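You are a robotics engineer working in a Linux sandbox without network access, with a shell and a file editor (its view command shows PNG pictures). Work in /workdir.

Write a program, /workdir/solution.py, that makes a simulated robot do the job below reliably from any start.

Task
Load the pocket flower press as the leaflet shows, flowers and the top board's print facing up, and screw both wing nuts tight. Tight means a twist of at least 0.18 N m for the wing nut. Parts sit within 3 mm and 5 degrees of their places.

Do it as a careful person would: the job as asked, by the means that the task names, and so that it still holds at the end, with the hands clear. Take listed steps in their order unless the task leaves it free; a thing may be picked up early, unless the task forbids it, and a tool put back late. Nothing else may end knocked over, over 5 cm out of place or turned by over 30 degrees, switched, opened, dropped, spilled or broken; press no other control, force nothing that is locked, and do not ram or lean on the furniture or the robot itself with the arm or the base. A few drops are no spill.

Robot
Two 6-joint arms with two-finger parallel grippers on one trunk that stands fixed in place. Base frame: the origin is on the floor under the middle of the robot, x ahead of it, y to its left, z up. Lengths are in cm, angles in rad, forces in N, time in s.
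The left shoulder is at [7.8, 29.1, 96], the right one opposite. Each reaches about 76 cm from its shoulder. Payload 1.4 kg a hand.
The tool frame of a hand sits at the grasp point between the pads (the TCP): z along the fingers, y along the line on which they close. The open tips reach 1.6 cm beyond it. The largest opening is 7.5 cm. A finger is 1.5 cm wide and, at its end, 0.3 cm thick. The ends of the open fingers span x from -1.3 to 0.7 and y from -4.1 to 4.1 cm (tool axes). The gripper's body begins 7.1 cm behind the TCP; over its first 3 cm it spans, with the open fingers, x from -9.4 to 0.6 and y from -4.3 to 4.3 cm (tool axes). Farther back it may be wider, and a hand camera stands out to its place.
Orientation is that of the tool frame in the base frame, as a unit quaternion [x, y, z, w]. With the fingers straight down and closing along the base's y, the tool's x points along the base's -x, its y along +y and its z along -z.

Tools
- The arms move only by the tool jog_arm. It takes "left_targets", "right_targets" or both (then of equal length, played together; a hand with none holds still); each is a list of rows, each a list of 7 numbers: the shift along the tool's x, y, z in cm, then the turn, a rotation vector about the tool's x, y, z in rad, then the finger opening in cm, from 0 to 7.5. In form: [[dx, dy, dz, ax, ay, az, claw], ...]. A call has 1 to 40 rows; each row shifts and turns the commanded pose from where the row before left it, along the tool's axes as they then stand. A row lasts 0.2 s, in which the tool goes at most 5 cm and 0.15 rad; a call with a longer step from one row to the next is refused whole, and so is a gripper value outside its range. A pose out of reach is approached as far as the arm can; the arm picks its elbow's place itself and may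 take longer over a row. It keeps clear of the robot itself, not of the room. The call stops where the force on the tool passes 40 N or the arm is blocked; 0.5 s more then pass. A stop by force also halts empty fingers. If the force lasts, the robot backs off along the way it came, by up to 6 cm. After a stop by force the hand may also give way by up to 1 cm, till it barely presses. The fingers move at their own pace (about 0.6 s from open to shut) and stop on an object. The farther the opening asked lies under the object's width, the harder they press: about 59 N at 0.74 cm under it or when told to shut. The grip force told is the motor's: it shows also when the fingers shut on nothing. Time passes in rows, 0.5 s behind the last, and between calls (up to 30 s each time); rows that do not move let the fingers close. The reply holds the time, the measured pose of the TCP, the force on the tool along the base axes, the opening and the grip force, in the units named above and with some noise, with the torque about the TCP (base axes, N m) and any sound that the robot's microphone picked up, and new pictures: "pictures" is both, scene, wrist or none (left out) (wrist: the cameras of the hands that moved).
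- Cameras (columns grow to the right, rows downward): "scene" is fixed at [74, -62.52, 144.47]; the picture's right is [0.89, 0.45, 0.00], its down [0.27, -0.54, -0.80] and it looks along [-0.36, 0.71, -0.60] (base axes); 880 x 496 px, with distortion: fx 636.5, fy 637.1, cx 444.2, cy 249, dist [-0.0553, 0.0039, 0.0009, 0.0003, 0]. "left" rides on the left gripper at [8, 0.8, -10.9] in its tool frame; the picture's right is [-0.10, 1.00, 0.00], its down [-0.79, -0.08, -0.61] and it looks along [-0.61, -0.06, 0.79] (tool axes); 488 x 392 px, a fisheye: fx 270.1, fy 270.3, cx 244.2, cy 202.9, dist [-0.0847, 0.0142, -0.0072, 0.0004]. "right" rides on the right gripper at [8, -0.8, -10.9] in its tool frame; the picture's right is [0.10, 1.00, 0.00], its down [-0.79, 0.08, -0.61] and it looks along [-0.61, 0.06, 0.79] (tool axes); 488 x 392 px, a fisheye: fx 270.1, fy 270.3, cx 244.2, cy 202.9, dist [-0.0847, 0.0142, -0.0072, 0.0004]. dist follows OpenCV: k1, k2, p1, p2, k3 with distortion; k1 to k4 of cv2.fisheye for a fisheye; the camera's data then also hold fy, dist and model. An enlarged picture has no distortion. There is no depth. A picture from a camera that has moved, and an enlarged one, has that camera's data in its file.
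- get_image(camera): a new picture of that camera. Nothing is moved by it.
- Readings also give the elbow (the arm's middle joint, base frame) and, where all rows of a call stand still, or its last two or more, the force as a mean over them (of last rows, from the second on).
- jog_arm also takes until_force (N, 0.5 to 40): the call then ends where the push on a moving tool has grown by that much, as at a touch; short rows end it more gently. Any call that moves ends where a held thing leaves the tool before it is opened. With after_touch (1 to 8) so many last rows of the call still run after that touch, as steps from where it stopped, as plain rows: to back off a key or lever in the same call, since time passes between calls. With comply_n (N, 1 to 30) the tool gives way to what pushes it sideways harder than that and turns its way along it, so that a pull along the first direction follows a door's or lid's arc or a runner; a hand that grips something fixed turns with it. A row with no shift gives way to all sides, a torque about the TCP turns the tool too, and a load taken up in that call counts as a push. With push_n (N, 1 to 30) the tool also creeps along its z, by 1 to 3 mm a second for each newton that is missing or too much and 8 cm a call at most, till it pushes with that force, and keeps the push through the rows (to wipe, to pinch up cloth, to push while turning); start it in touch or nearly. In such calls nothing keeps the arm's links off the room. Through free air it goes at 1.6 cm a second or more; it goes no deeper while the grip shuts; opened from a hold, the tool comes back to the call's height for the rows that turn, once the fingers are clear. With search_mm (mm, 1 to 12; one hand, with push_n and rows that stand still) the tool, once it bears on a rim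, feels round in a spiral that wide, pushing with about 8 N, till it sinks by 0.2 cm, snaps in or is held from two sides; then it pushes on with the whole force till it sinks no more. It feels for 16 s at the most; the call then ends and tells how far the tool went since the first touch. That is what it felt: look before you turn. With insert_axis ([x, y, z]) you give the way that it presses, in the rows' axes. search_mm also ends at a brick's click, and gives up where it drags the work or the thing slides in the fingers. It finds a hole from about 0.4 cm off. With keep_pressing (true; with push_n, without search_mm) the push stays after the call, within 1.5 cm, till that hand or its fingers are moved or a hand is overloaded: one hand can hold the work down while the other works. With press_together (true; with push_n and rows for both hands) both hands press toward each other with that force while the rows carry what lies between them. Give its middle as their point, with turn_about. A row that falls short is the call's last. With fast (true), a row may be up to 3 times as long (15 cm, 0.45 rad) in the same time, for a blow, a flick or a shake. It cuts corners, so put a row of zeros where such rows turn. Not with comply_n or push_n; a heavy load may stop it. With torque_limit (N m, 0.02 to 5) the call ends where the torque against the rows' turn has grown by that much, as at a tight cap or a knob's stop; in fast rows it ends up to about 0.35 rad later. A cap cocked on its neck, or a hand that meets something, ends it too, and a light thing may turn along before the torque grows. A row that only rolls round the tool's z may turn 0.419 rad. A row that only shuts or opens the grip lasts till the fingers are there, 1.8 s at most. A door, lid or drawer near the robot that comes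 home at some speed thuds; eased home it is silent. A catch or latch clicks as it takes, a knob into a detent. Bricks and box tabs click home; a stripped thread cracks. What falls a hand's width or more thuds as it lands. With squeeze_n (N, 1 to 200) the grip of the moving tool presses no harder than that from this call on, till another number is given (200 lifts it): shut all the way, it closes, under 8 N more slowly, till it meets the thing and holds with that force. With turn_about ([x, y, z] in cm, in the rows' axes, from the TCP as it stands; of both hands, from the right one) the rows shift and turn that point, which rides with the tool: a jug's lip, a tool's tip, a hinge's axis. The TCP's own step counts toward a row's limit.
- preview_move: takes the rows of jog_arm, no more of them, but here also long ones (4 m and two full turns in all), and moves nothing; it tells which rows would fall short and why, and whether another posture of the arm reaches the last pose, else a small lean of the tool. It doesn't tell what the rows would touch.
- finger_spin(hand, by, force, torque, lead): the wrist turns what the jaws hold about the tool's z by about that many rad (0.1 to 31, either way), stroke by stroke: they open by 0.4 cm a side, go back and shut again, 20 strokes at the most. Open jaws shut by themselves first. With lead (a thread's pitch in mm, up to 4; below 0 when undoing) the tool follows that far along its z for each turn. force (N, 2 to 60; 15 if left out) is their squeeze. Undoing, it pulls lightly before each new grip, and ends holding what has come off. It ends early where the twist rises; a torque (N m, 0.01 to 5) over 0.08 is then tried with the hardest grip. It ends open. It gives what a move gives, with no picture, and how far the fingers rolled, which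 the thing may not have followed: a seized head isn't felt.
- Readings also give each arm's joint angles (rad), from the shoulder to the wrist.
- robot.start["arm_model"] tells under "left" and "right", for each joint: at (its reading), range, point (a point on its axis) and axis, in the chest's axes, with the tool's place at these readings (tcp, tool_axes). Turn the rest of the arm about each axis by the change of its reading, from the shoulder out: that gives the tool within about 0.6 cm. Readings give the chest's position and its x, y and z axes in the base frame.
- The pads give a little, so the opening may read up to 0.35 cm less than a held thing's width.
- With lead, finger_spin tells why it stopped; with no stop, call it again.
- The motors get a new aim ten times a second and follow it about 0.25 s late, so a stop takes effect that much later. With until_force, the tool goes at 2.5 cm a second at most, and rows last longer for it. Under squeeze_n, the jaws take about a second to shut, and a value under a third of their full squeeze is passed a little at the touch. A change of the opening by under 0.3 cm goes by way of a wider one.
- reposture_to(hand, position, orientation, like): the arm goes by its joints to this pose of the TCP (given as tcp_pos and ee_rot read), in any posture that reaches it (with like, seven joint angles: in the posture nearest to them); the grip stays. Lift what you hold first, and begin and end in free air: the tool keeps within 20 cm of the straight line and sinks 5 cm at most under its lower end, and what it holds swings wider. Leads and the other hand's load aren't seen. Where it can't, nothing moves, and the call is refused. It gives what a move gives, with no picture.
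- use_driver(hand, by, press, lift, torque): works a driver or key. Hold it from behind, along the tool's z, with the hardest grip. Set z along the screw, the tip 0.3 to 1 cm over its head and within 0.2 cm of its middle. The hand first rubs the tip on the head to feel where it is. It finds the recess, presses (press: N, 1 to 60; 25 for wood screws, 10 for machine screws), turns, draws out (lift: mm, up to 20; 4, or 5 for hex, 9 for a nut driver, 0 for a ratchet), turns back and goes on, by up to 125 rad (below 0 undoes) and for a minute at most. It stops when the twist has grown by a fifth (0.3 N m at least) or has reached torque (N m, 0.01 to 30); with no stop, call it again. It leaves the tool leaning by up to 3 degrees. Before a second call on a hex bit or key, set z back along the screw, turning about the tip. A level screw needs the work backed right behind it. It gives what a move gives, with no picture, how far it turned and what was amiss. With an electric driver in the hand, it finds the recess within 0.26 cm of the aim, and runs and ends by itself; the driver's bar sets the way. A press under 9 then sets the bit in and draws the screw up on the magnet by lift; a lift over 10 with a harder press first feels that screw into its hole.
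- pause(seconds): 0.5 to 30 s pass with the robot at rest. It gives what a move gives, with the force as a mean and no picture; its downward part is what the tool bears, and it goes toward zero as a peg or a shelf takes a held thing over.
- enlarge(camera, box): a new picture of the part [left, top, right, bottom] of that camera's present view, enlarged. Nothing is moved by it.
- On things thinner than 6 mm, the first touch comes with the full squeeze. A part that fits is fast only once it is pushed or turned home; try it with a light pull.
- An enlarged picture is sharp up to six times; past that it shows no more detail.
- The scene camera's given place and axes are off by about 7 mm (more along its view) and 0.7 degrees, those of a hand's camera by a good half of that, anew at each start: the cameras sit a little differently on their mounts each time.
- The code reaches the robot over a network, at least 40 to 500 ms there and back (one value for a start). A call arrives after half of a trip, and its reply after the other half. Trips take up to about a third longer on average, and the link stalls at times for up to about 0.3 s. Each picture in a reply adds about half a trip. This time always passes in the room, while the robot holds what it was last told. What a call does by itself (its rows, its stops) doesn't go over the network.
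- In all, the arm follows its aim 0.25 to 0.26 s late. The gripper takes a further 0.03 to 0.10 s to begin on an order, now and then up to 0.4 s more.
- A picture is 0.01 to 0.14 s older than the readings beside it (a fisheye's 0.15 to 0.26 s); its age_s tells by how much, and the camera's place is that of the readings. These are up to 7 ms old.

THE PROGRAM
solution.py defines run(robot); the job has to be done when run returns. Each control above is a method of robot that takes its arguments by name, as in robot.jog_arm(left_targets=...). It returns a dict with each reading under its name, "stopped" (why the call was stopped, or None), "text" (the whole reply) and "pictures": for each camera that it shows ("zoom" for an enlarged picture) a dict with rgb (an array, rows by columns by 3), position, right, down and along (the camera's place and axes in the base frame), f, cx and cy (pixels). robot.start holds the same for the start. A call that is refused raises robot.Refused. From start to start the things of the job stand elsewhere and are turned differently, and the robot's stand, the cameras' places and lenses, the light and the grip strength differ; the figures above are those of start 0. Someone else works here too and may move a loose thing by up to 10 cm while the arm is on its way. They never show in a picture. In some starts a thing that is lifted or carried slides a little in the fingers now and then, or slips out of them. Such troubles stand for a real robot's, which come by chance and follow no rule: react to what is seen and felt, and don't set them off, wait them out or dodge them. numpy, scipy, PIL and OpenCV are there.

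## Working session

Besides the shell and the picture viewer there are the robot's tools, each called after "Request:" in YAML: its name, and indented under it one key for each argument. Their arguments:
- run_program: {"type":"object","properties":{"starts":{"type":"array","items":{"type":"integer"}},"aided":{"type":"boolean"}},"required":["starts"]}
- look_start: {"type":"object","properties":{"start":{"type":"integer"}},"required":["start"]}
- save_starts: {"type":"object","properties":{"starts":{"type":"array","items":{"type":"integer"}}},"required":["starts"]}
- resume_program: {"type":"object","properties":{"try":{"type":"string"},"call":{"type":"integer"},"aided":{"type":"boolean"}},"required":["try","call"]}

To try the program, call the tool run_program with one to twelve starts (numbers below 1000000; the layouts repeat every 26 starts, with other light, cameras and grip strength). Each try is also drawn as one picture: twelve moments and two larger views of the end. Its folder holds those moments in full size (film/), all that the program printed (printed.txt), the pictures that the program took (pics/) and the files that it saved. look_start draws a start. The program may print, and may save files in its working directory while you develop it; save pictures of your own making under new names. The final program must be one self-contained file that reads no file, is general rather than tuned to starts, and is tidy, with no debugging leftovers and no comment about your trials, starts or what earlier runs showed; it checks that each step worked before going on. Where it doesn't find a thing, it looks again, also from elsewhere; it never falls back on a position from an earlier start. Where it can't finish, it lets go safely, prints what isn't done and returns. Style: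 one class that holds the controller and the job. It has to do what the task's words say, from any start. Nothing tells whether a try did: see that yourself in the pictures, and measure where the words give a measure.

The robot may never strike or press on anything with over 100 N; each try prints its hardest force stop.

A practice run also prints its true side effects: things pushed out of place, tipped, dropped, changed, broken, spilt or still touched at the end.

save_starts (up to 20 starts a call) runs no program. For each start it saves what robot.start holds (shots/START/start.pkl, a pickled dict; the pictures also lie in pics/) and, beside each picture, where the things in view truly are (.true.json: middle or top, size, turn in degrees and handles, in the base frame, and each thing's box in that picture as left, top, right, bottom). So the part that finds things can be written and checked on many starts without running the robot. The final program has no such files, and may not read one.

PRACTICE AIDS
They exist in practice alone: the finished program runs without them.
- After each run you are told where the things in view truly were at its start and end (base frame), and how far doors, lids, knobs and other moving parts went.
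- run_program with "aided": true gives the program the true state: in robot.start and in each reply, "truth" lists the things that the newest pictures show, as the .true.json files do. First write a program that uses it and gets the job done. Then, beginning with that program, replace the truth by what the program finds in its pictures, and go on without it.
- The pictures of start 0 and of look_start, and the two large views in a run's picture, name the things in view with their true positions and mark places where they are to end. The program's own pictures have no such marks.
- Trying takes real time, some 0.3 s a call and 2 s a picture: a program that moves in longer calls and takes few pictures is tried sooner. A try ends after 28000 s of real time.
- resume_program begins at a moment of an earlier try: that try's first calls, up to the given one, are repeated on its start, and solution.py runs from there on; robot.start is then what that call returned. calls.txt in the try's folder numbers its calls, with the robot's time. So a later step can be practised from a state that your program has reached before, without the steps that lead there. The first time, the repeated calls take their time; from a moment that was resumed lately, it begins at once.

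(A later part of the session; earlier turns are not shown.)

```bash
cd /workdir; cat src/i_parts.py
```

```text
    # ---- washers and nuts ------------------------------------------------------------------------------------

    @staticmethod
    def pinching(spot, heading, pitch):
        """The tool pose that has a spot between the ends of the pads."""
        pose = hand_pose((0, 0, 0), heading, pitch)
        return shifted(pose, spot - apply(pose, PINCH))

    def heading(self, arm):
        return yaw_of(self.tool(arm) @ frame(rotation=turn(UP * np.pi / 2))) - np.pi / 2

    def bolt_tip(self, end):
        return apply(self.press, (end * HOLE_X, 0, BOLT_HEIGHT))

    def note_tip(self, end, tip):
        self.note_press(shifted(self.press, tip - self.bolt_tip(end)))

    def sight_part(self, arm, kind, guess, doubt):
        """The pose of a standing washer or nut that is within about `doubt` of a guess, or None."""
        view = self.look(arm, apply(guess, drum(1.8 + 3 * doubt, -1.0, 1.2)))
        fit = self.fit(view, PARTS[kind].shape, guess, [doubt] * 3 + [0.015, 0.015, 0.5 * doubt], (50, 12, 4))
        if fit.quality <= 0.65:
            fits = [self.fit(view, PARTS[kind].shape, guess @ frame(rotation=turn(np.array(tilt))), [0.4] * 3 + [0.25] * 3, (50, 16, 6, 4))
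                    for tilt in ((0, 0, 0), (0.3, 0, 0), (-0.3, 0, 0), (0, 0.3, 0), (0, -0.3, 0))]
            fit = max(fits, key=lambda fit: fit.quality)
        if fit.quality > 0.65:
            return fit.pose
        parts = self.loose_parts(self.look(arm, apply(guess, drum(5.0, -1.0, 1.2))), kind, guess[:3, 3], 4.0)
        return min(parts, key=lambda part: np.linalg.norm((part.pose - guess)[:2, 3])).pose if parts else None

    def loose_parts(self, view, kind, middle, radius):
        """The washers or nuts that a picture shows round a point, but for those on the bolts."""
        return [part for part in find_parts(view, kind, middle, radius)
                if all(np.linalg.norm((part.pose[:3, 3] - self.bolt_tip(end))[:2]) > 0.9 for end in (-1, 1))
                and not (kind == "nut" and part.pose[2, 3] > self.bolt_tip(1)[2] - 0.6 and self.beside_bolt(part.pose))]

    def beside_bolt(self, pose):
        return min(np.linalg.norm((pose[:3, 3] - self.bolt_tip(end))[:2]) for end in (-1, 1)) < 3.0

    def search_parts(self, arm, kind, near):
        """Look at the table patch by patch, outward from a point, until a washer or nut of this kind shows."""
        ring = [radius * np.array([np.cos(angle), np.sin(angle), 0]) for radius, count in ((0, 1), (13, 6), (25, 10))
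                for angle in np.arange(count) * 2 * np.pi / count]
        for swing, spot in itertools.product((0.0, 0.5), np.r_[near[:2], TABLE + 1.6] + ring):
            bearing, distance = self.bearing(arm, spot)
            if not (28 < distance < 70 and -0.8 < bearing < 1.3):
                continue
            pose = self.viewpoint(arm, self.polar(arm, bearing, min(distance, 56), spot[2]), swing, 0.15, 0, 29, (-0.2, 0, 1))
            if pose is None:
                continue
            self.travel(arm, pose, OPEN)
            view = self.look(arm, spot + drum(10.0, -1.0, 1.0))
            self.loose = [part for other in PARTS for part in self.loose_parts(view, other, spot, 11.0)]
            if any(part.kind == kind for part in self.loose):
                return
        raise Unfinished(f"a {kind} was not found")

    def plan_pinch(self, arm, kind, pose, tip):
        """The heading and pitch with which to take a part so that it can also be set on its bolt, or None."""
        spot, best = apply(pose, (0, 0, PARTS[kind].spot)), None
        bearing = self.bearing(arm, spot)[0]
        headings = yaw_of(pose) + np.arange(4) * np.pi / 2 if kind == "nut" else [bearing]
        for (quarter, heading), pitch in itertools.product(enumerate(headings), np.radians(range(12, 50, 3))):
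            pick = self.pinching(spot, heading, pitch)
            at_pick = min(self.margin(arm, pick), self.margin(arm, shifted(pick, UP * 4)))
            at_bolt = self.margin(arm, self.pinching(tip + UP, self.bearing(arm, tip)[0], pitch))
            cost = np.degrees(pitch) + 60 * max(0.0, 0.5 - at_pick) + 60 * max(0.0, 0.8 - at_bolt) + 20 * (quarter % 2 == 0)
            if min(at_pick, at_bolt) > 0.05 and (best is None or cost < best.cost):
                best = Record(cost=cost, pose=pick, pitch=pitch, width=3.4 if quarter % 2 else PARTS[kind].width)
        return best

    def take_part(self, arm, kind, pose, tip):
        """Pinch a washer or nut and lift it. Returns whether it is in the fingers."""
        for height, doubt in ((4.0, 0.5), (0.0, 0.2), (0.0, 0.15), (0.0, 0.15)):
            grip = self.plan_pinch(arm, kind, pose, tip)
            if grip is None:
                return False
            if height:
                self.travel(arm, shifted(grip.pose, UP * height), grip.width + 1.9)
            else:
                if self.tool(arm)[2, 3] > grip.pose[2, 3] + 1:
                    self.move(arm, shifted(grip.pose, UP * 2), shifted(grip.pose, UP * 0.2), pace=0.6)
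                self.settle(arm, grip.pose, PINCH, (0.12, 0.1, 0.015, 0.03), 5)
            pose = self.sight_part(arm, kind, pose, doubt)
            if pose is None:
                self.let_go(arm, arm.opening)
                return False
            if np.abs(apply(inverse(self.tool(arm)) @ pose, (0, 0, PARTS[kind].spot)) - PINCH).max() < 0.2:
                break
        self.grip(arm, 0.0, PART_SQUEEZE)
        if not grip.width - 0.35 < arm.width < grip.width + 0.15:
            self.let_go(arm, grip.width + 1.9)
            return False
        here = self.tool(arm)
        arm.held = Record(kind=kind, pose=inverse(here) @ pose, origin=pose, bodies=PARTS[kind].bodies, width=grip.width)
        self.move(arm, shifted(here, UP * 1.2), shifted(here, UP * 4), pace=0.6)
        return True

    def see_part_at_bolt(self, arm, end, tip):
        """Measure the held part and the bolt's tip in one picture. Returns the tip, or None if it isn't there.

        A bare bolt's distance shows poorly, so its tip is taken to keep its height.
        """
        held = arm.held
        guess = self.tool(arm) @ held.pose
        view = self.look(arm, np.vstack([apply(guess, drum(2.0, -1.0, 1.2)), tip + drum(1.8 if end in self.washers else 3.0, -1.2, 0)]), mask_load=False)
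        for spread, reaches in (([0.15] * 3 + [0.04] * 3, (16, 6, 4)), ([0.4] * 3 + [0.2] * 3, (50, 16, 4))):
            fit = self.fit(view, PARTS[held.kind].shape, guess, spread, reaches)
            if fit.quality > 0.6:
                held.pose = inverse(view.tool) @ fit.pose
                break
        self.mask_load(arm, view)
        if end in self.washers:
            proud = BOLT_HEIGHT - self.stack - WASHER
            fit = self.fit(view, lambda eye: washer_shape(eye, True), frame(tip - UP * proud), [0.4] * 3 + [0.01] * 3, (50, 12, 4))
            return apply(fit.pose, UP * proud) if fit.quality > 0.55 else None
        guess = shifted(self.press, tip - self.bolt_tip(end))
        fit = self.fit(view, self.press_outline, guess, [0.3, 0.3, 0.2, 0.01, 0.01, 0.01], (30, 10, 4))
        eye, seen = view.pose[:3, 3], apply(fit.pose, (end * HOLE_X, 0, BOLT_HEIGHT))
        return eye + (seen - eye) * (tip - eye)[2] / (seen - eye)[2] if fit.quality > 0.5 else None

    def thread_part(self, arm, end):
        """Set the held part on a bolt. Returns whether a washer is well over it, or a nut has taken the thread."""
        held, tip = arm.held, self.bolt_tip(end)
        mouth = (0, 0, -PARTS[held.kind].height)
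        heading = self.bearing(arm, tip)[0]

        def tool_for(height):
            yaw = heading + yaw_of(self.tool(arm) @ held.pose) - self.heading(arm)
            return level(tip + UP * (height - mouth[2]), yaw) @ inverse(held.pose)

        def gap():
            return apply(self.tool(arm) @ held.pose, mouth) - tip

        self.travel(arm, tool_for(1.4))
        for attempt in range(14):
            seen = self.see_part_at_bolt(arm, end, tip)
            if seen is None:
                self.move(arm, shifted(self.tool(arm), UP * 3))
                self.locate_press(arm)
                tip = self.bolt_tip(end)
                heading = self.bearing(arm, tip)[0] + 0.3 * (attempt % 3 - 1)
                self.travel(arm, tool_for(1.4))
                continue
            tip, point = seen, apply(held.pose, mouth)
            self.note_tip(end, tip)
            if held.kind == "nut" and gap()[2] < 0 and np.linalg.norm(gap()) < 0.3:
                self.move(arm, shifted(self.tool(arm), UP * (self.bolt_tip(end) - tip)[2]), pace=0.5)
                return True
            short = (0.0, 0.0, 0.15, 0.0, 0.3, -0.15)[attempt % 6] * np.array([np.cos(heading), np.sin(heading), 0])
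            self.move(arm, shifted(tool_for(0.45), -short), pace=0.5)
            self.settle(arm, shifted(tool_for(0.3), -short), point, (0.05, 0.12, 0.02, 0.03), 7)
            self.feel_down(arm, point, gap()[2] + (0.6 if held.kind == "nut" else 0.75), 0.1 + 0.04 * (attempt % 3), rows=20)
            if held.kind == "nut":
                pressed = self.aimed(arm)
                self.follow(arm, [self.wound(arm, pressed, apply(pressed, point), angle) for angle in np.arange(1, 8) * 0.07])
            else:
                seen = self.see_part_at_bolt(arm, end, tip)
                if seen is not None:
                    tip = seen
                    sunk = (self.bolt_tip(end) - tip - gap())[2]
                    if sunk > 0.34 and np.linalg.norm(gap()[:2]) < 0.45:
                        return True
                    tip[2] = self.bolt_tip(end)[2] - np.clip(sunk, -0.25, 0.2)
            self.move(arm, shifted(self.tool(arm), UP * 1.0), pace=0.5)
        return False

    def part_is_on(self, arm, kind, end):
        """Whether a washer lies flat round this bolt, or a nut stands upright on it."""
        seat = shifted(self.press, self.bolt_tip(end) - self.press[:3, 3] + UP * (self.stack + WASHER - BOLT_HEIGHT))
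        for swing in (None, 0.5, -0.5):
            pose = swing and self.viewpoint(arm, seat[:3, 3], swing, 0.3, 0, 20)
            if pose is not None:
                self.travel(arm, pose)
            if kind == "nut":
                nut = self.sight_nut(arm, level(seat[:3, 3] + UP * 1.25, self.wings.get(end, 0.0)))[0]
                if nut is not None and np.linalg.norm((nut - seat)[:2, 3]) < 0.7:
                    return True
            else:
                view = self.look(arm, apply(seat, drum(3.0, -1.0, 1.0)))
                fit = self.fit(view, lambda eye: washer_shape(eye, True), seat, [0.2, 0.2, 0.2, 0.01, 0.01, 0.01], (30, 10, 4))
                if fit.quality > 0.6 and np.abs((fit.pose - seat)[:3, 3]).max() < 0.5:
                    return True
        return False

    def put_on(self, kind, end):
        """Fetch a washer or nut and set it on the bolt at one end."""
        arm = self.right
        self.park(self.left)
        for _ in range(8):
            if not any(part.kind == kind for part in self.loose):
                self.search_parts(arm, kind, self.parts_near)
            part = max((part for part in self.loose if part.kind == kind), key=lambda part: part.merit)
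            self.loose, self.parts_near = [other for other in self.loose if other is not part], part.pose[:3, 3]
            try:
                if not self.take_part(arm, kind, part.pose, self.bolt_tip(end)):
                    self.loose = []
                    continue
                if not self.thread_part(arm, end):
                    self.put_back(arm)
            except Slipped:
                pass
            left_at = self.tool(arm) @ arm.held.pose
            self.wings[end] = yaw_of(left_at)
            self.let_go(arm, arm.held.width + 1.9)
            self.locate_press(arm)
            if self.beside_bolt(left_at) and self.part_is_on(arm, kind, end):
                self.washers.add(end)
                return
            self.loose, self.parts_near = [], left_at[:3, 3]
        raise Unfinished(f"a {kind} could not be set on its bolt")
```

```bash
cd /workdir; cat src/j_screw.py src/k_job.py; cat dev/e20.py dev/build.sh
```

```text
    # ---- screwing --------------------------------------------------------------------------------------------

    def own_end(self, arm):
        """The end of the press that this arm works at while the other one holds."""
        near_left = min((-1, 1), key=lambda end: self.bearing(self.left, self.bolt_tip(end))[1])
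        return near_left if arm is self.left else -near_left

    def plan_swing(self, arm, end):
        """The pitch for work at a nut, and the headings between which the hand swings, clear of the other hand."""
        spot = self.bolt_tip(end) + UP * 0.7
        bearing, inward = self.bearing(arm, spot)[0], yaw_of(self.press) + (end > 0) * np.pi
        headings, best = bearing + np.radians(np.arange(-78, 79, 3)), None
        for pitch in np.radians(range(21 if arm is self.right else 30, 46, 3)):
            free = [heading for heading in headings
                    if abs(wrap(heading - inward)) < 2.38 and self.margin(arm, self.pinching(spot, heading, pitch)) > 0.22]
            merit = min(free[-1] - free[0], 1.9) - 0.5 * pitch if free else -np.inf
            if free and (best is None or merit > best.merit):
                low = max(min(bearing - 0.9, free[-1] - 1.9), free[0])
                best = Record(merit=merit, pitch=pitch, low=low, high=min(free[-1], low + 1.9))
        if best is None:
            raise Unfinished("a bolt lies out of reach")
        return best

    def sight_nut(self, arm, guess):
        """The pose of the nut that sits on a bolt about at `guess`, however it is turned, and its gap to the washer."""
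        view = self.look(arm, apply(guess, drum(3.0, -1.4, 1.2)))
        spread = [0.4, 0.4, 0.3, 0.015, 0.015, 0.2]
        fit = self.fit(view, nut_shape, guess, spread, (60, 12, 4))
        if fit.quality < 0.65:
            matches = sorted(match_shape(view, nut_shape, guess[:3, 3], 2.0, PARTS["nut"].turns), key=lambda match: -match.score)
            fits = [self.fit(view, nut_shape, match.pose, spread, (20, 8, 4)) for match in matches[:2]]
            fit = max(fits + [fit], key=lambda fit: fit.quality)
        if fit.quality < 0.55:
            return None, None
        nut = level(fit.pose[:3, 3], yaw_of(fit.pose))
        for body in PARTS["nut"].bodies:
            cover(view, apply(nut, body))
        washer = self.fit(view, lambda eye: drum_edges(eye, WASHER_RADIUS, WASHER), shifted(nut, -UP * (HUB + 0.15)),
                          [0.03, 0.03, 0.3, 0.005, 0.005, 0.01], (40, 10, 4))
        return nut, (nut[2, 3] - HUB - washer.pose[2, 3] if washer.quality > 0.5 else None)

    def reach_nut(self, arm, end, swing):
        """Bring the open hand over the nut at one end. Returns the nut's pose and gap, or None if none shows there."""
        guess = level(self.bolt_tip(end) + UP * 0.45, self.wings.get(end, 0.0))
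        for share in (0.5, 0.8, 0.2):
            self.travel(arm, self.pinching(guess[:3, 3] + UP * 3.6, swing.low + share * (swing.high - swing.low), swing.pitch), NUT_OPEN)
            nut, gap = self.sight_nut(arm, guess)
            if nut is not None:
                return nut, gap
        return None, None

    @staticmethod
    def by_tips(nut, heading):
        """Whether fingers at this heading close on the tips of the wings rather than on the hub."""
        return bool(abs(wrap(heading - yaw_of(nut), np.pi)) > np.pi / 4)

    def ring_nut(self, arm, nut, gap, swing):
        """Open the fingers, swing them back round the nut and look at it again. Returns its pose and gap."""
        def around(heading):
            height = 0.5 if self.by_tips(nut, heading) else 0.18 - 0.5 * np.clip(gap, 0, 0.4)
            return self.pinching(nut[:3, 3] + UP * height, heading, swing.pitch)

        def square_to_wings():
            return np.clip(swing.high + 0.25 - (swing.high + 0.25 - yaw_of(nut)) % (np.pi / 2), swing.low, swing.high)

        heading = square_to_wings()
        turned, here = wrap(heading - self.heading(arm)), apply(self.tool(arm), PINCH)
        way = apply(around(heading), PINCH) - here
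        shares = np.linspace(0, 1, int(max(abs(turned) / 0.13, np.linalg.norm(way) / 0.5)) + 2)[1:]
        poses = [self.pinching(here + way * share, heading - turned * (1 - share), swing.pitch) for share in shares]
        aims = self.led(arm.read, [joints_for(arm, pose)[0] - arm.offsets for pose in poses])
        self.jog(arm, [arm.aim] + aims + [aims[-1], joints_for(arm, poses[-1])[0] - arm.offsets], NUT_OPEN)
        self.trim(arm)
        for _ in range(3):
            nut, seen = self.sight_nut(arm, nut)
            if nut is None:
                return None, gap
            gap = gap if seen is None else (seen + gap) / 2
            heading = square_to_wings()
            if abs(wrap(heading - self.heading(arm))) > 0.4:
                self.move(arm, around(heading), pace=0.8)
                continue
            far = np.linalg.norm((around(heading) - self.tool(arm))[:3, 3]) > 1.0
            self.settle(arm, around(heading), PINCH, (0.15, 0.13, 0.03, 0.08) if gap < NEARLY_DOWN else (0.3, 0.2, 0.05, 0.15), 4)
            if not far:
                break
        return nut, gap

    def holds_nut(self, arm, nut):
        return abs(arm.width - (3.25 if self.by_tips(nut, self.heading(arm)) else 1.25)) < 0.25

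    def turn_nut(self, arm, nut, swing, twist, gently):
        """Grip the nut and turn it clockwise to the end of the swing. Returns whether it bore the twist."""
        def joints_at(angle):
            return self.wound(arm, start, nut[:3, 3], angle) + slack

        if gently:
            self.grip(arm, 0.0, 200)
            if not self.holds_nut(arm, nut):
                return False
        start, slack, first = self.tool(arm), arm.read - self.linked(arm), self.heading(arm)
        angle = max(wrap(first - swing.low), 0.05)
        path = [joints_at(share) for share in np.linspace(0, angle, int(angle / (0.05 if gently else 0.13)) + 2)[1:]]
        aims = [arm.aim] + self.led(arm.read, path)
        if self.jog(arm, aims, 0.0, squeeze_n=200, torque_limit=0.22 if gently else 0.45) and arm.twist < 0.22:
            return False
        turned, borne = wrap(first - self.heading(arm)), 0
        for _ in range(30):
            if arm.twist < twist:
                turned += np.clip((twist + 0.08 - arm.twist) / (8.0 if arm is self.right else 4.0), 0.01, 0.07)
            if arm.width < 1.0 or wrap(swing.low - self.heading(arm)) > 0.1 or turned > angle + 0.6:
                break
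            if not self.jog(arm, self.led(path[0], [joints_at(turned)]) * 4):
                break
            borne = borne + 1 if arm.twist > twist else 0
            if borne == 2:
                break
        self.jog(arm, [arm.read] * 3)
        return borne == 2

    def screw(self, arm, twist):
        """Run the nut at this arm's end down by quarter turns. Returns whether it ends tight on its washer."""
        end = self.own_end(arm)
        swing, place = self.plan_swing(arm, end), self.bolt_tip(end)
        nut, gap, tight = None, 0.0, False
        for _ in range(40):
            if nut is None:
                nut, seen = self.reach_nut(arm, end, swing)
                gap = gap if seen is None else seen
            if nut is None or np.linalg.norm((nut[:3, 3] - place)[:2]) > 3.5:
                break
            nut, gap = self.ring_nut(arm, nut, gap, swing)
            if nut is None:
                self.let_go(arm, NUT_OPEN)
                continue
            first = self.heading(arm)
            tight = self.turn_nut(arm, nut, swing, twist, gap < NEARLY_DOWN) and gap < 2 * NEARLY_DOWN
            turned = wrap(first - self.heading(arm))
            nut, gap = level(nut[:3, 3], yaw_of(nut) - turned), gap - LEAD * turned / (2 * np.pi)
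            self.wings[end] = yaw_of(nut)
            self.note_tip(end, nut[:3, 3])
            if tight:
                break
        self.let_go(arm, NUT_OPEN)
        return tight

    def hold_press(self):
        """Take the top board by its sides with the left hand."""
        arm = self.left
        for _ in range(3):
            self.locate_press(arm)
            grip = self.facing(arm, self.press) @ self.holding(np.array([-5.6, 0, self.stack - 0.3]), 0.62, 0.45)
            self.travel(arm, shifted(grip, UP * 5), OPEN)
            self.move(arm, grip, pace=0.5)
            self.settle(arm, grip, tolerance=(0.12, 0.12, 0.02, 0.015), tries=5)
            self.grip(arm, 0.0, HOLD_SQUEEZE)
            if abs(arm.width - WIDTH) < 0.3:
                return
            self.let_go(arm)
        raise Unfinished("the press could not be held")

    def plan_hold(self, arm, end, nut):
        """The pitch and heading at which to hold a nut; a grip on its hub is askew, so that the wings bear at once."""
        inward, spot = yaw_of(self.press) + (end > 0) * np.pi, nut[:3, 3] + UP * 0.3
        grips = [(np.pi / 2, 0.0), (np.pi / 2 - 0.15, 1.0), (np.pi / 2 + 0.15, 1.0), (0.3, 1.6), (0.0, 3.0), (-0.3, 4.0)]
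        headings = [(inward + wrap(yaw_of(nut) + skew + half - inward), cost) for skew, cost in grips for half in (0, np.pi)]
        choices = [Record(cost=cost + abs(heading - inward) + 3 * pitch, pitch=pitch, low=heading, high=heading)
                   for heading, cost in headings for pitch in (0.6, 0.7, 0.8, 0.9)
                   if abs(heading - inward) < 2.2 and self.margin(arm, self.pinching(spot, heading, pitch)) > 0.12]
        if not choices:
            raise Unfinished("the tight nut cannot be held")
        return min(choices, key=lambda choice: choice.cost)

    def hold_nut(self):
        """Take the tight nut at the right hand's end."""
        arm = self.right
        for _ in range(3):
            self.locate_press(arm)
            end = self.own_end(arm)
            nut = self.reach_nut(arm, end, self.plan_swing(arm, end))[0]
            if nut is not None:
                hold = self.plan_hold(arm, end, nut)
                self.move(arm, self.pinching(nut[:3, 3] + UP * 3.0, hold.low, hold.pitch))
                nut = self.ring_nut(arm, nut, 0.0, hold)[0]
            if nut is not None:
                self.grip(arm, 0.0, 200)
                if self.holds_nut(arm, nut):
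                    return
            self.let_go(arm, NUT_OPEN)
        raise Unfinished("the press could not be held")

    def tighten(self, arm, twist):
        """Screw the nut at this arm's end tight while the other hand keeps the press from turning."""
        helper = self.right if arm is self.left else self.left
        for _ in range(4):
            self.park(helper)
            self.locate_press(arm)
            press = self.press
            self.park(arm)
            if helper is self.left:
                self.hold_press()
            else:
                self.hold_nut()
            self.press = press
            tight = self.screw(arm, twist)
            self.park(arm)
            self.let_go(helper, OPEN if helper is self.left else NUT_OPEN)
            if tight:
                return self.park(helper)
        raise Unfinished("a wing nut could not be screwed tight")

    # ---- the job ---------------------------------------------------------------------------------------------

    def steps(self):
        """The leaflet's steps in their order, each with its name."""
        def part(kind, arm):
            return lambda: self.put_on(kind, self.own_end(arm))

        return [("finding the press", self.survey),
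                *((f"laying the {kind}", lambda kind=kind: self.lay(kind)) for kind in LAYERS),
                ("placing the press within both hands' reach", self.draw_near),
                ("the first washer", part("washer", self.right)),
                ("the second washer", part("washer", self.left)),
                ("the first wing nut", part("nut", self.right)),
                ("screwing the first wing nut", lambda: self.tighten(self.right, VERY_TIGHT)),
                ("the second wing nut", part("nut", self.left)),
                ("screwing the second wing nut", lambda: self.tighten(self.left, TIGHT)),
                ("trying the first wing nut again", lambda: self.tighten(self.right, TIGHT + 0.05)),
                ("sliding the press back to its place", self.slide_back)]

    def slide_press(self, place):
        """Slide the press over the table with the left hand."""
        arm = self.left
        self.hold_press()
        shift = place - self.press[:3, 3]
        self.move(arm, shifted(self.tool(arm), shift), pace=0.25)
        self.press = shifted(self.press, shift)
        self.let_go(arm)
        self.locate_press(arm)

    def draw_near(self):
        """Slide the press toward the right arm if that could not work at its bolts."""
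        self.home = self.press[:3, 3]
        excess = self.bearing(self.right, self.bolt_tip(self.own_end(self.right)))[1] - 57.0
        if excess > 1.0:
            self.slide_press(self.home + unit((self.right.hub - self.home) * [1, 1, 0]) * excess)
        self.park(self.left)
        self.locate_press(self.right)

    def slide_back(self):
        self.locate_press(self.left)
        if np.linalg.norm(self.home - self.press[:3, 3]) > 3.5:
            self.slide_press(self.home)

    def withdraw(self):
        """Put down whatever is held and take both hands away."""
        for arm in self.arms:
            if arm.held:
                try:
                    self.put_back(arm)
                except Slipped:
                    pass
            if self.tool(arm)[2, 3] < CARRY - 0.5 or arm.held:
                self.let_go(arm)
        for arm in self.arms:
            self.park(arm)

    def run(self):
        steps = self.steps()
        try:
            while steps:
                steps[0][1]()
                steps.pop(0)
        except (Unfinished, self.robot.Refused) as reason:
            print(f"Stopped: {reason}. Not done: {', '.join(name for name, _ in steps)}.")
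        self.withdraw()
def run(robot):
    s=Dev(robot); go(s,0)
#!/bin/sh
cd /workdir; cat src/[a-y]_*.py dev/harness.py dev/$1.py > solution.py; python -m py_compile solution.py
```

```bash
cd /workdir; cat dev/harness.py; ls runs | tail -30
```

```text
# ================= development harness =================
import pickle, copy, traceback, os
np.set_printoptions(precision=2, suppress=True, linewidth=220)
D = np.radians
T0 = time.time()
LOG = open('log.txt', 'w')
class Rec:
    def __init__(s, robot): s.r = robot; s.start = robot.start; s.Refused = robot.Refused; s.log = []; s.n = 0; s.truth = robot.start.get('truth'); s.last = robot.start
    def __getattr__(s, name):
        def f(**k):
            r = getattr(s.r, name)(**k); s.n += 1
            s.log.append(dict({a: b for a, b in r.items() if a not in ('pictures', 'text')}, call=(name, k), n=s.n))
            if 'clock' in r: s.last = r
            if r.get('truth'): s.truth = r['truth']
            ex = [l for l in r['text'].split('\n') if l and not l.startswith(('left', 'right_', 'right j', 'chest', 'clock', 'truth')) and 'times; it has' not in l and l != 'taken']
            if ex: print('   >>', s.n, name, ex, file=LOG)
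            return r
        return f
def P(T): return '(%.2f %.2f %.2f | %.1f %.1f %.1f)' % (*T[:3, 3], *np.degrees([np.arcsin(T[2, 1]), -np.arcsin(T[2, 0]), yaw_of(T)]))
def F(d, k=range(6)): return '[' + ' '.join('%.1f' % (d[i] * (10 if i < 3 else 57.3)) for i in k) + ']'
_make_view = make_view
def make_view(picture):
    v = _make_view(picture); v.jpg = cv2.imencode('.jpg', picture['rgb'], [cv2.IMWRITE_JPEG_QUALITY, 95])[1]; return v
class Dev(FlowerPress):
    def __init__(s, robot, *saved):
        s.robot = Rec(robot)
        s.restore(*saved) if saved else FlowerPress.__init__(s, s.robot)
        s.dev = Record(fits=[], points={}, settles=[], t0=time.process_time())
    def say(s, *a): print(s.robot.n, *a, flush=True, file=LOG)
    def fit(s, view, shape, guess, spread, reaches):
        f = FlowerPress.fit(s, view, shape, guess, spread, reaches)
        s.dev.fits.append(Record(n=s.robot.n, who='/'.join(x.name for x in traceback.extract_stack(limit=3)[:2]), view=Record(**{**vars(view), 'image': None, 'rgb': view.jpg, 'hidden': None if view.hidden is None else cv2.imencode('.png', view.hidden.astype(np.uint8))[1]}), guess=guess, spread=spread, reaches=reaches, fit=Record(**{k: v.astype(np.float32) if k in ('outline', 'near') else v for k, v in vars(f).items() if k not in ('slopes', 'miss')})))
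        return f
    def settle(s, arm, goal, point=(0, 0, 0), *a, **k):
        n = s.robot.n; e0 = difference(goal @ frame(point), s.tool(arm) @ frame(point))
        r = FlowerPress.settle(s, arm, goal, point, *a, **k); e = difference(goal @ frame(point), s.tool(arm) @ frame(point))
        s.dev.settles.append((n, s.robot.n - n, r, e0, e)); return r
    def checkpoint(s, name):
        s.dev.points[name] = (s.robot.n, copy.deepcopy({k: v for k, v in vars(s).items() if k not in ('robot', 'dev')})); s.say('CP', name, 't%d wall%d' % (s.robot.last['clock'], time.time() - T0))
    def restore(s, run, name):
        n, state = pickle.load(open(f'/workdir/runs/{run}/log.pkl', 'rb'))['points'][name]; vars(s).update(state); s.robot.n = n
    def true(s, name): return [t for t in s.robot.truth or [] if t['name'] == name]
    def save(s):
        print('cpu %.0f calls %d clock %.0f' % (time.process_time() - s.dev.t0, s.robot.n, s.robot.last['clock']))
        pickle.dump(dict(log=s.robot.log, fits=s.dev.fits, points=s.dev.points, settles=s.dev.settles), open('log.pkl', 'wb'))

def tru(s,name,near): return min(s.true(name) or [dict(centre=[0,0,0],yaw=0,tilt=0,foot_top_z=[0,0])],key=lambda t:np.linalg.norm(np.array(t['centre'])-near))
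NOTES=[]
def short(x):
    if isinstance(x,np.ndarray) and x.shape==(4,4): return P(x)
    if isinstance(x,Record): return getattr(x,'side','rec')
    if isinstance(x,(float,np.floating)): return '%.2f'%x
    if isinstance(x,(tuple,list)): return '('+' '.join(map(short,x))+')'
    return str(x)
def traced(name,more=None,bad=None):
    inner=getattr(FlowerPress,name)
    def f(s,*a,**k):
        n=s.robot.n; k0=len(s.dev.fits)
        try: r=inner(s,*a,**k)
        except Slipped:
            s.say(name,'SLIPPED',short(a[0]),P(s.tool(a[0])),a[0].width); NOTES.append('slip:%s:%s@%d'%(name,a[0].held.kind,s.robot.n)); raise
        s.say('%s<%d'%(name,n),*[short(x) for x in a if isinstance(x,(str,int,Record))],'->',short(r),'q',*['%.2f'%x.fit.quality for x in s.dev.fits[k0:][-3:]],more(s,r,*a) if more else '')
        if bad and bad(r): NOTES.append('%s@%d'%(name,s.robot.n))
        return r
    setattr(Dev,name,f)
no=lambda r: r is None or r is False or r is np.False_
traced('calibrate',lambda s,r,arm: '%s %s %s'%(P(s.press),np.degrees(arm.offsets),getattr(arm,'misfit','')),no)
traced('search'); traced('sight_card',None,lambda r: not r[1]); traced('take_card',lambda s,r,arm,k: arm.width,no)
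traced('see_card',lambda s,r,arm,*a: P(arm.held.pose),no); traced('lower_card',lambda s,r,*a: [F(h,[0,1,2]) for h in getattr(s,'holes',[])]); traced('thread_card',None,no)
traced('locate_press',lambda s,r,arm: P(s.press)); traced('layer_is_on',lambda s,r,*a: s.top_fit[2],no)
traced('search_parts',lambda s,r,*a: [(p.kind,p.pose[:3,3],round(float(p.merit),2)) for p in s.loose])
traced('sight_part',None,no); traced('take_part',lambda s,r,arm,*a: '%s p%d'%(arm.width,np.degrees(np.arcsin(-s.tool(arm)[2,0]))),no)
traced('see_part_at_bolt',lambda s,r,arm,*a: r is not None and F((apply(s.tool(arm)@arm.held.pose,(0,0,-PARTS[arm.held.kind].height))-r)@turn(UP*s.heading(arm)),range(3)),no)
traced('thread_part',None,no); traced('part_is_on',None,no); traced('sight_nut',None,lambda r: r[0] is None); traced('hold_press',lambda s,r: s.left.width); traced('hold_nut',lambda s,r: '%s h%d'%(s.right.width,np.degrees(s.heading(s.right)))); traced('put_back'); traced('plan_hold',lambda s,r,*a: np.degrees([r.pitch,r.low])); traced('plan_swing',lambda s,r,*a: np.degrees([r.pitch,r.low,r.high]))
traced('turn_nut',lambda s,r,arm,nut,sw,tw,g: 'w%.2f gent%d to h%d T%.2f t%d'%(arm.width,g,np.degrees(s.heading(arm)),arm.twist,s.robot.last['clock'])); traced('screw',None,no); traced('slide_press')
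def go(s,first,last=99):
    try:
        for i,(name,step) in enumerate(s.steps()):
            if first<=i<last: s.checkpoint('s%d'%i); step()
        s.checkpoint('end'); print('DONE',end=' ')
    except Unfinished as e: print('UNFINISHED',name,e,s.robot.n,end=' ')
    except Exception: print(traceback.format_exc()[-700:])
    try: s.withdraw()
    finally: print(*NOTES[:14],end=' '); s.save()
029_start2
030_start2
031_start1
031_start12
031_start23
031_start6
032_start26
032_start29
032_start30
032_start31
032_start32
032_start33
032_start34
032_start35
032_start37
032_start41
032_start45
032_start48
033_start26
033_start27
033_start28
033_start30
033_start32
033_start33
033_start34
033_start36
033_start43
033_start45
033_start49
033_start51
```

```bash
cd /workdir; for s in 28 33 51; do echo == $s; grep -n -A14 "CP s9\|CP s11" runs/033_start$s/log.txt | cut -c1-190 | tail -42; done; cat dev/fits.py; cat dev/t46.py
```

```text
== 28
81:229 CP s9 t536 wall1151
82-232 sight_part<231 right nut -> (58.12 -14.97 77.25 | 0.8 -0.2 123.0) q 0.87 
83-236 sight_part<235 right nut -> (58.12 -15.00 77.26 | 1.0 -0.2 122.9) q 0.81 
84-238 take_part<230 right nut -> True q 0.87 0.81 3.26 p23
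85-240 see_part_at_bolt<239 right 1 -> [47.75  1.61 81.66] q 0.81 0.86 [-3.7 -0.3 11.0]
86-252 see_part_at_bolt<251 right 1 -> None q 0.81 0.14 False
87-   >> 272 jog_arm ['stops so far: 1', 'stopped in row 4 (right hand): the arm was blocked; the commanded pose is now the measured one']
88-   >> 273 jog_arm ['stops so far: 1']
89-273 put_back<268 right -> None q 
90-   >> 274 jog_arm ['stops so far: 1']
91-   >> 275 jog_arm ['stops so far: 1']
92-   >> 276 jog_arm ['stops so far: 1']
93-   >> 277 jog_arm ['stops so far: 1']
== 33
77:215 CP s9 t452 wall1006
78-218 sight_part<217 right nut -> (56.44 -12.52 77.53 | 1.9 -0.6 119.4) q 0.91 
79-225 sight_part<224 right nut -> (56.56 -12.61 77.63 | 1.7 -0.4 119.1) q 0.79 
80-227 take_part<216 right nut -> True q 0.91 0.79 3.28 p23
81-229 see_part_at_bolt<228 right 1 -> [49.82 -0.71 81.66] q 0.80 0.87 [-0.3 0.0 16.8]
82-241 see_part_at_bolt<240 right 1 -> [49.45 -0.94 81.88] q 0.78 0.89 [-0.2 -0.2 -1.2]
83-242 thread_part<227 right 1 -> True q 0.87 0.78 0.89 
84-246 locate_press<244 right -> rec q 0.61 (44.98 3.80 78.20 | 0.0 -0.0 -49.0)
85-247 sight_nut<246 right -> ((49.45 -1.04 82.40 | 0.0 -0.0 96.3) 0.46) q 0.85 0.86 
86-247 part_is_on<246 right nut 1 -> True q 0.85 0.86 
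87-247 CP s10 t506 wall1151
88-250 locate_press<248 right -> rec q 0.61 (44.99 3.79 78.20 | 0.0 -0.0 -49.0)
89-253 locate_press<251 left -> rec q 0.61 (44.65 3.66 78.20 | 0.0 -0.0 -49.3)
90-257 hold_press<251 -> None q 0.61 5.15
91-257 plan_swing<257 right 1 -> rec q [ 24.    -2.36 105.64]
--
141:370 CP s11 t872 wall2623
142-373 sight_part<372 right nut -> (59.21 -17.32 77.51 | 1.8 -0.6 119.5) q 0.88 
143-378 sight_part<377 right nut -> (59.30 -17.43 77.60 | 1.8 -0.6 119.2) q 0.81 
144-380 take_part<371 right nut -> True q 0.88 0.81 3.26 p24
145-382 see_part_at_bolt<381 right -1 -> [40.69  8.67 81.74] q 0.82 0.88 [-4.4 1.2 14.4]
146-390 see_part_at_bolt<389 right -1 -> None q 0.80 0.46 False
147-393 locate_press<391 right -> rec q 0.47 0.32 0.28 (45.02 10.98 78.20 | 0.0 -0.0 -29.8)
148-395 see_part_at_bolt<394 right -1 -> None q 0.81 0.28 False
149-   >> 412 jog_arm ['stops so far: 1', 'stopped in row 4 (right hand): the arm was blocked (hand on something outside); the commanded pose is now the measured one']
150-   >> 413 jog_arm ['stops so far: 1']
151-413 put_back<408 right -> None q 
152-   >> 414 jog_arm ['stops so far: 1']
153-   >> 415 jog_arm ['stops so far: 1']
154-   >> 416 jog_arm ['stops so far: 1']
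155-   >> 417 jog_arm ['stops so far: 1']
== 51
76:220 CP s9 t447 wall927
77-223 sight_part<222 right nut -> (56.39 -12.49 77.46 | 0.4 0.0 157.0) q 0.89 
78-227 sight_part<226 right nut -> (56.43 -12.55 77.49 | 0.4 -0.1 156.7) q 0.82 
79-229 take_part<221 right nut -> True q 0.89 0.82 3.26 p30
80-231 see_part_at_bolt<230 right 1 -> [50.89  2.28 81.78] q 0.85 0.87 [-0.3 -2.4 18.3]
81-237 see_part_at_bolt<236 right 1 -> [50.54  1.94 81.87] q 0.79 0.84 [-0.5 0.1 -1.0]
82-238 thread_part<229 right 1 -> True q 0.87 0.79 0.84 
83-242 locate_press<240 right -> rec q 0.63 (45.79 6.65 78.20 | 0.0 -0.0 -45.1)
84-243 sight_nut<242 right -> ((50.49 2.00 82.43 | 0.0 -0.0 98.0) 0.47) q 0.87 0.82 
85-243 part_is_on<242 right nut 1 -> True q 0.87 0.82 
86-243 CP s10 t487 wall1025
87-246 locate_press<244 right -> rec q 0.62 (45.77 6.65 78.20 | 0.0 -0.0 -45.1)
88-249 locate_press<247 left -> rec q 0.64 0.26 0.63 (45.04 5.96 78.20 | 0.0 -0.0 -46.6)
89-253 hold_press<247 -> None q 0.64 0.26 0.63 5.13
90-253 plan_swing<253 right 1 -> rec q [ 36.    -0.25 101.75]
--
140:358 CP s11 t810 wall2331
141-361 sight_part<360 right nut -> (51.06 -10.29 77.44 | 0.6 -0.1 157.0) q 0.90 
142-365 sight_part<364 right nut -> (51.09 -10.30 77.50 | 0.6 -0.4 157.2) q 0.79 
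143-367 take_part<359 right nut -> True q 0.90 0.79 3.26 p26
144-369 see_part_at_bolt<368 right -1 -> None q 0.84 0.35 False
145-372 locate_press<370 right -> rec q 0.65 (45.40 6.37 78.20 | 0.0 -0.0 -49.2)
146-374 see_part_at_bolt<373 right -1 -> [41.17 11.38 81.91] q 0.83 0.87 [-5.0 0.5 9.4]
147-382 see_part_at_bolt<381 right -1 -> [40.99 11.48 81.94] q 0.83 0.87 [4.7 -0.2 9.7]
148-388 see_part_at_bolt<387 right -1 -> None q 0.83 0.44 False
149-391 locate_press<389 right -> rec q 0.46 0.31 0.30 (43.16 9.95 78.20 | 0.0 -0.0 -29.2)
150-393 see_part_at_bolt<392 right -1 -> None q 0.87 0.18 False
151-   >> 412 jog_arm ['stops so far: 1', 'stopped in row 4 (right hand): the arm was blocked; the commanded pose is now the measured one']
152-   >> 413 jog_arm ['stops so far: 1']
153-413 put_back<409 right -> None q 
154-   >> 414 jog_arm ['stops so far: 1']
# usage: fits.py RUN cols scale selector...   (selector: call number, a-b range, or name substring)
from vis import *
def overlay(f,k=1):
    v=opened(f.view); im=cv2.resize(v.rgb,None,fx=k,fy=k,interpolation=cv2.INTER_CUBIC).copy()
    if v.hidden is not None:
        c,_=cv2.findContours(cv2.resize(v.hidden.astype(np.uint8),None,fx=k,fy=k,interpolation=cv2.INTER_NEAREST),cv2.RETR_LIST,cv2.CHAIN_APPROX_SIMPLE); cv2.drawContours(im,c,-1,(0,90,255),1)
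    if f.fit.quality:
        for (u,w),n in zip((project(v,apply(f.fit.pose,f.fit.outline[:,:3]))+.5)*k-.5,f.fit.near):
            cv2.circle(im,(int(u*8),int(w*8)),7,(0,255,0) if n>.4 else (255,0,255),-1,cv2.LINE_AA,3)
    return im
if __name__=='__main__':
    L=load(sys.argv[1]); it=[]
    def sel(f):
        for a in sys.argv[4:]:
            if a.isdigit(): ok=f.n==int(a)
            elif a[0].isdigit(): lo,hi=map(int,a.split('-')); ok=lo<=f.n<=hi
            else: ok=a in f.who
            if ok: return True
    last={}
    for f in L['fits']:
        if sel(f):
            key=(f.view.rgb.sum(),f.who.split('/')[1])
            if key not in last or f.fit.quality>=last[key].fit.quality-.02: last[key]=f
    k=float(sys.argv[3])
    sheet([('%d %s q%.2f m%.2f'%(f.n,f.who.split('/')[1][:14],f.fit.quality,marks_seen(f.fit)),overlay(f,k)) for f in last.values()],cols=int(sys.argv[2]))
from vis import *
L=load(sys.argv[1]); lo,hi=map(int,sys.argv[2:4]); names=sys.argv[4:] or ['pocket press base']
for r in L['log']:
    if lo<=r['n']<=hi and r.get('truth'):
        print(r['n'],' | '.join('%s %s y%s t%s'%(t['name'][:6],t['centre'],t.get('yaw'),t.get('tilt')) for t in r['truth'] if any(n in t['name'] for n in names)))
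```

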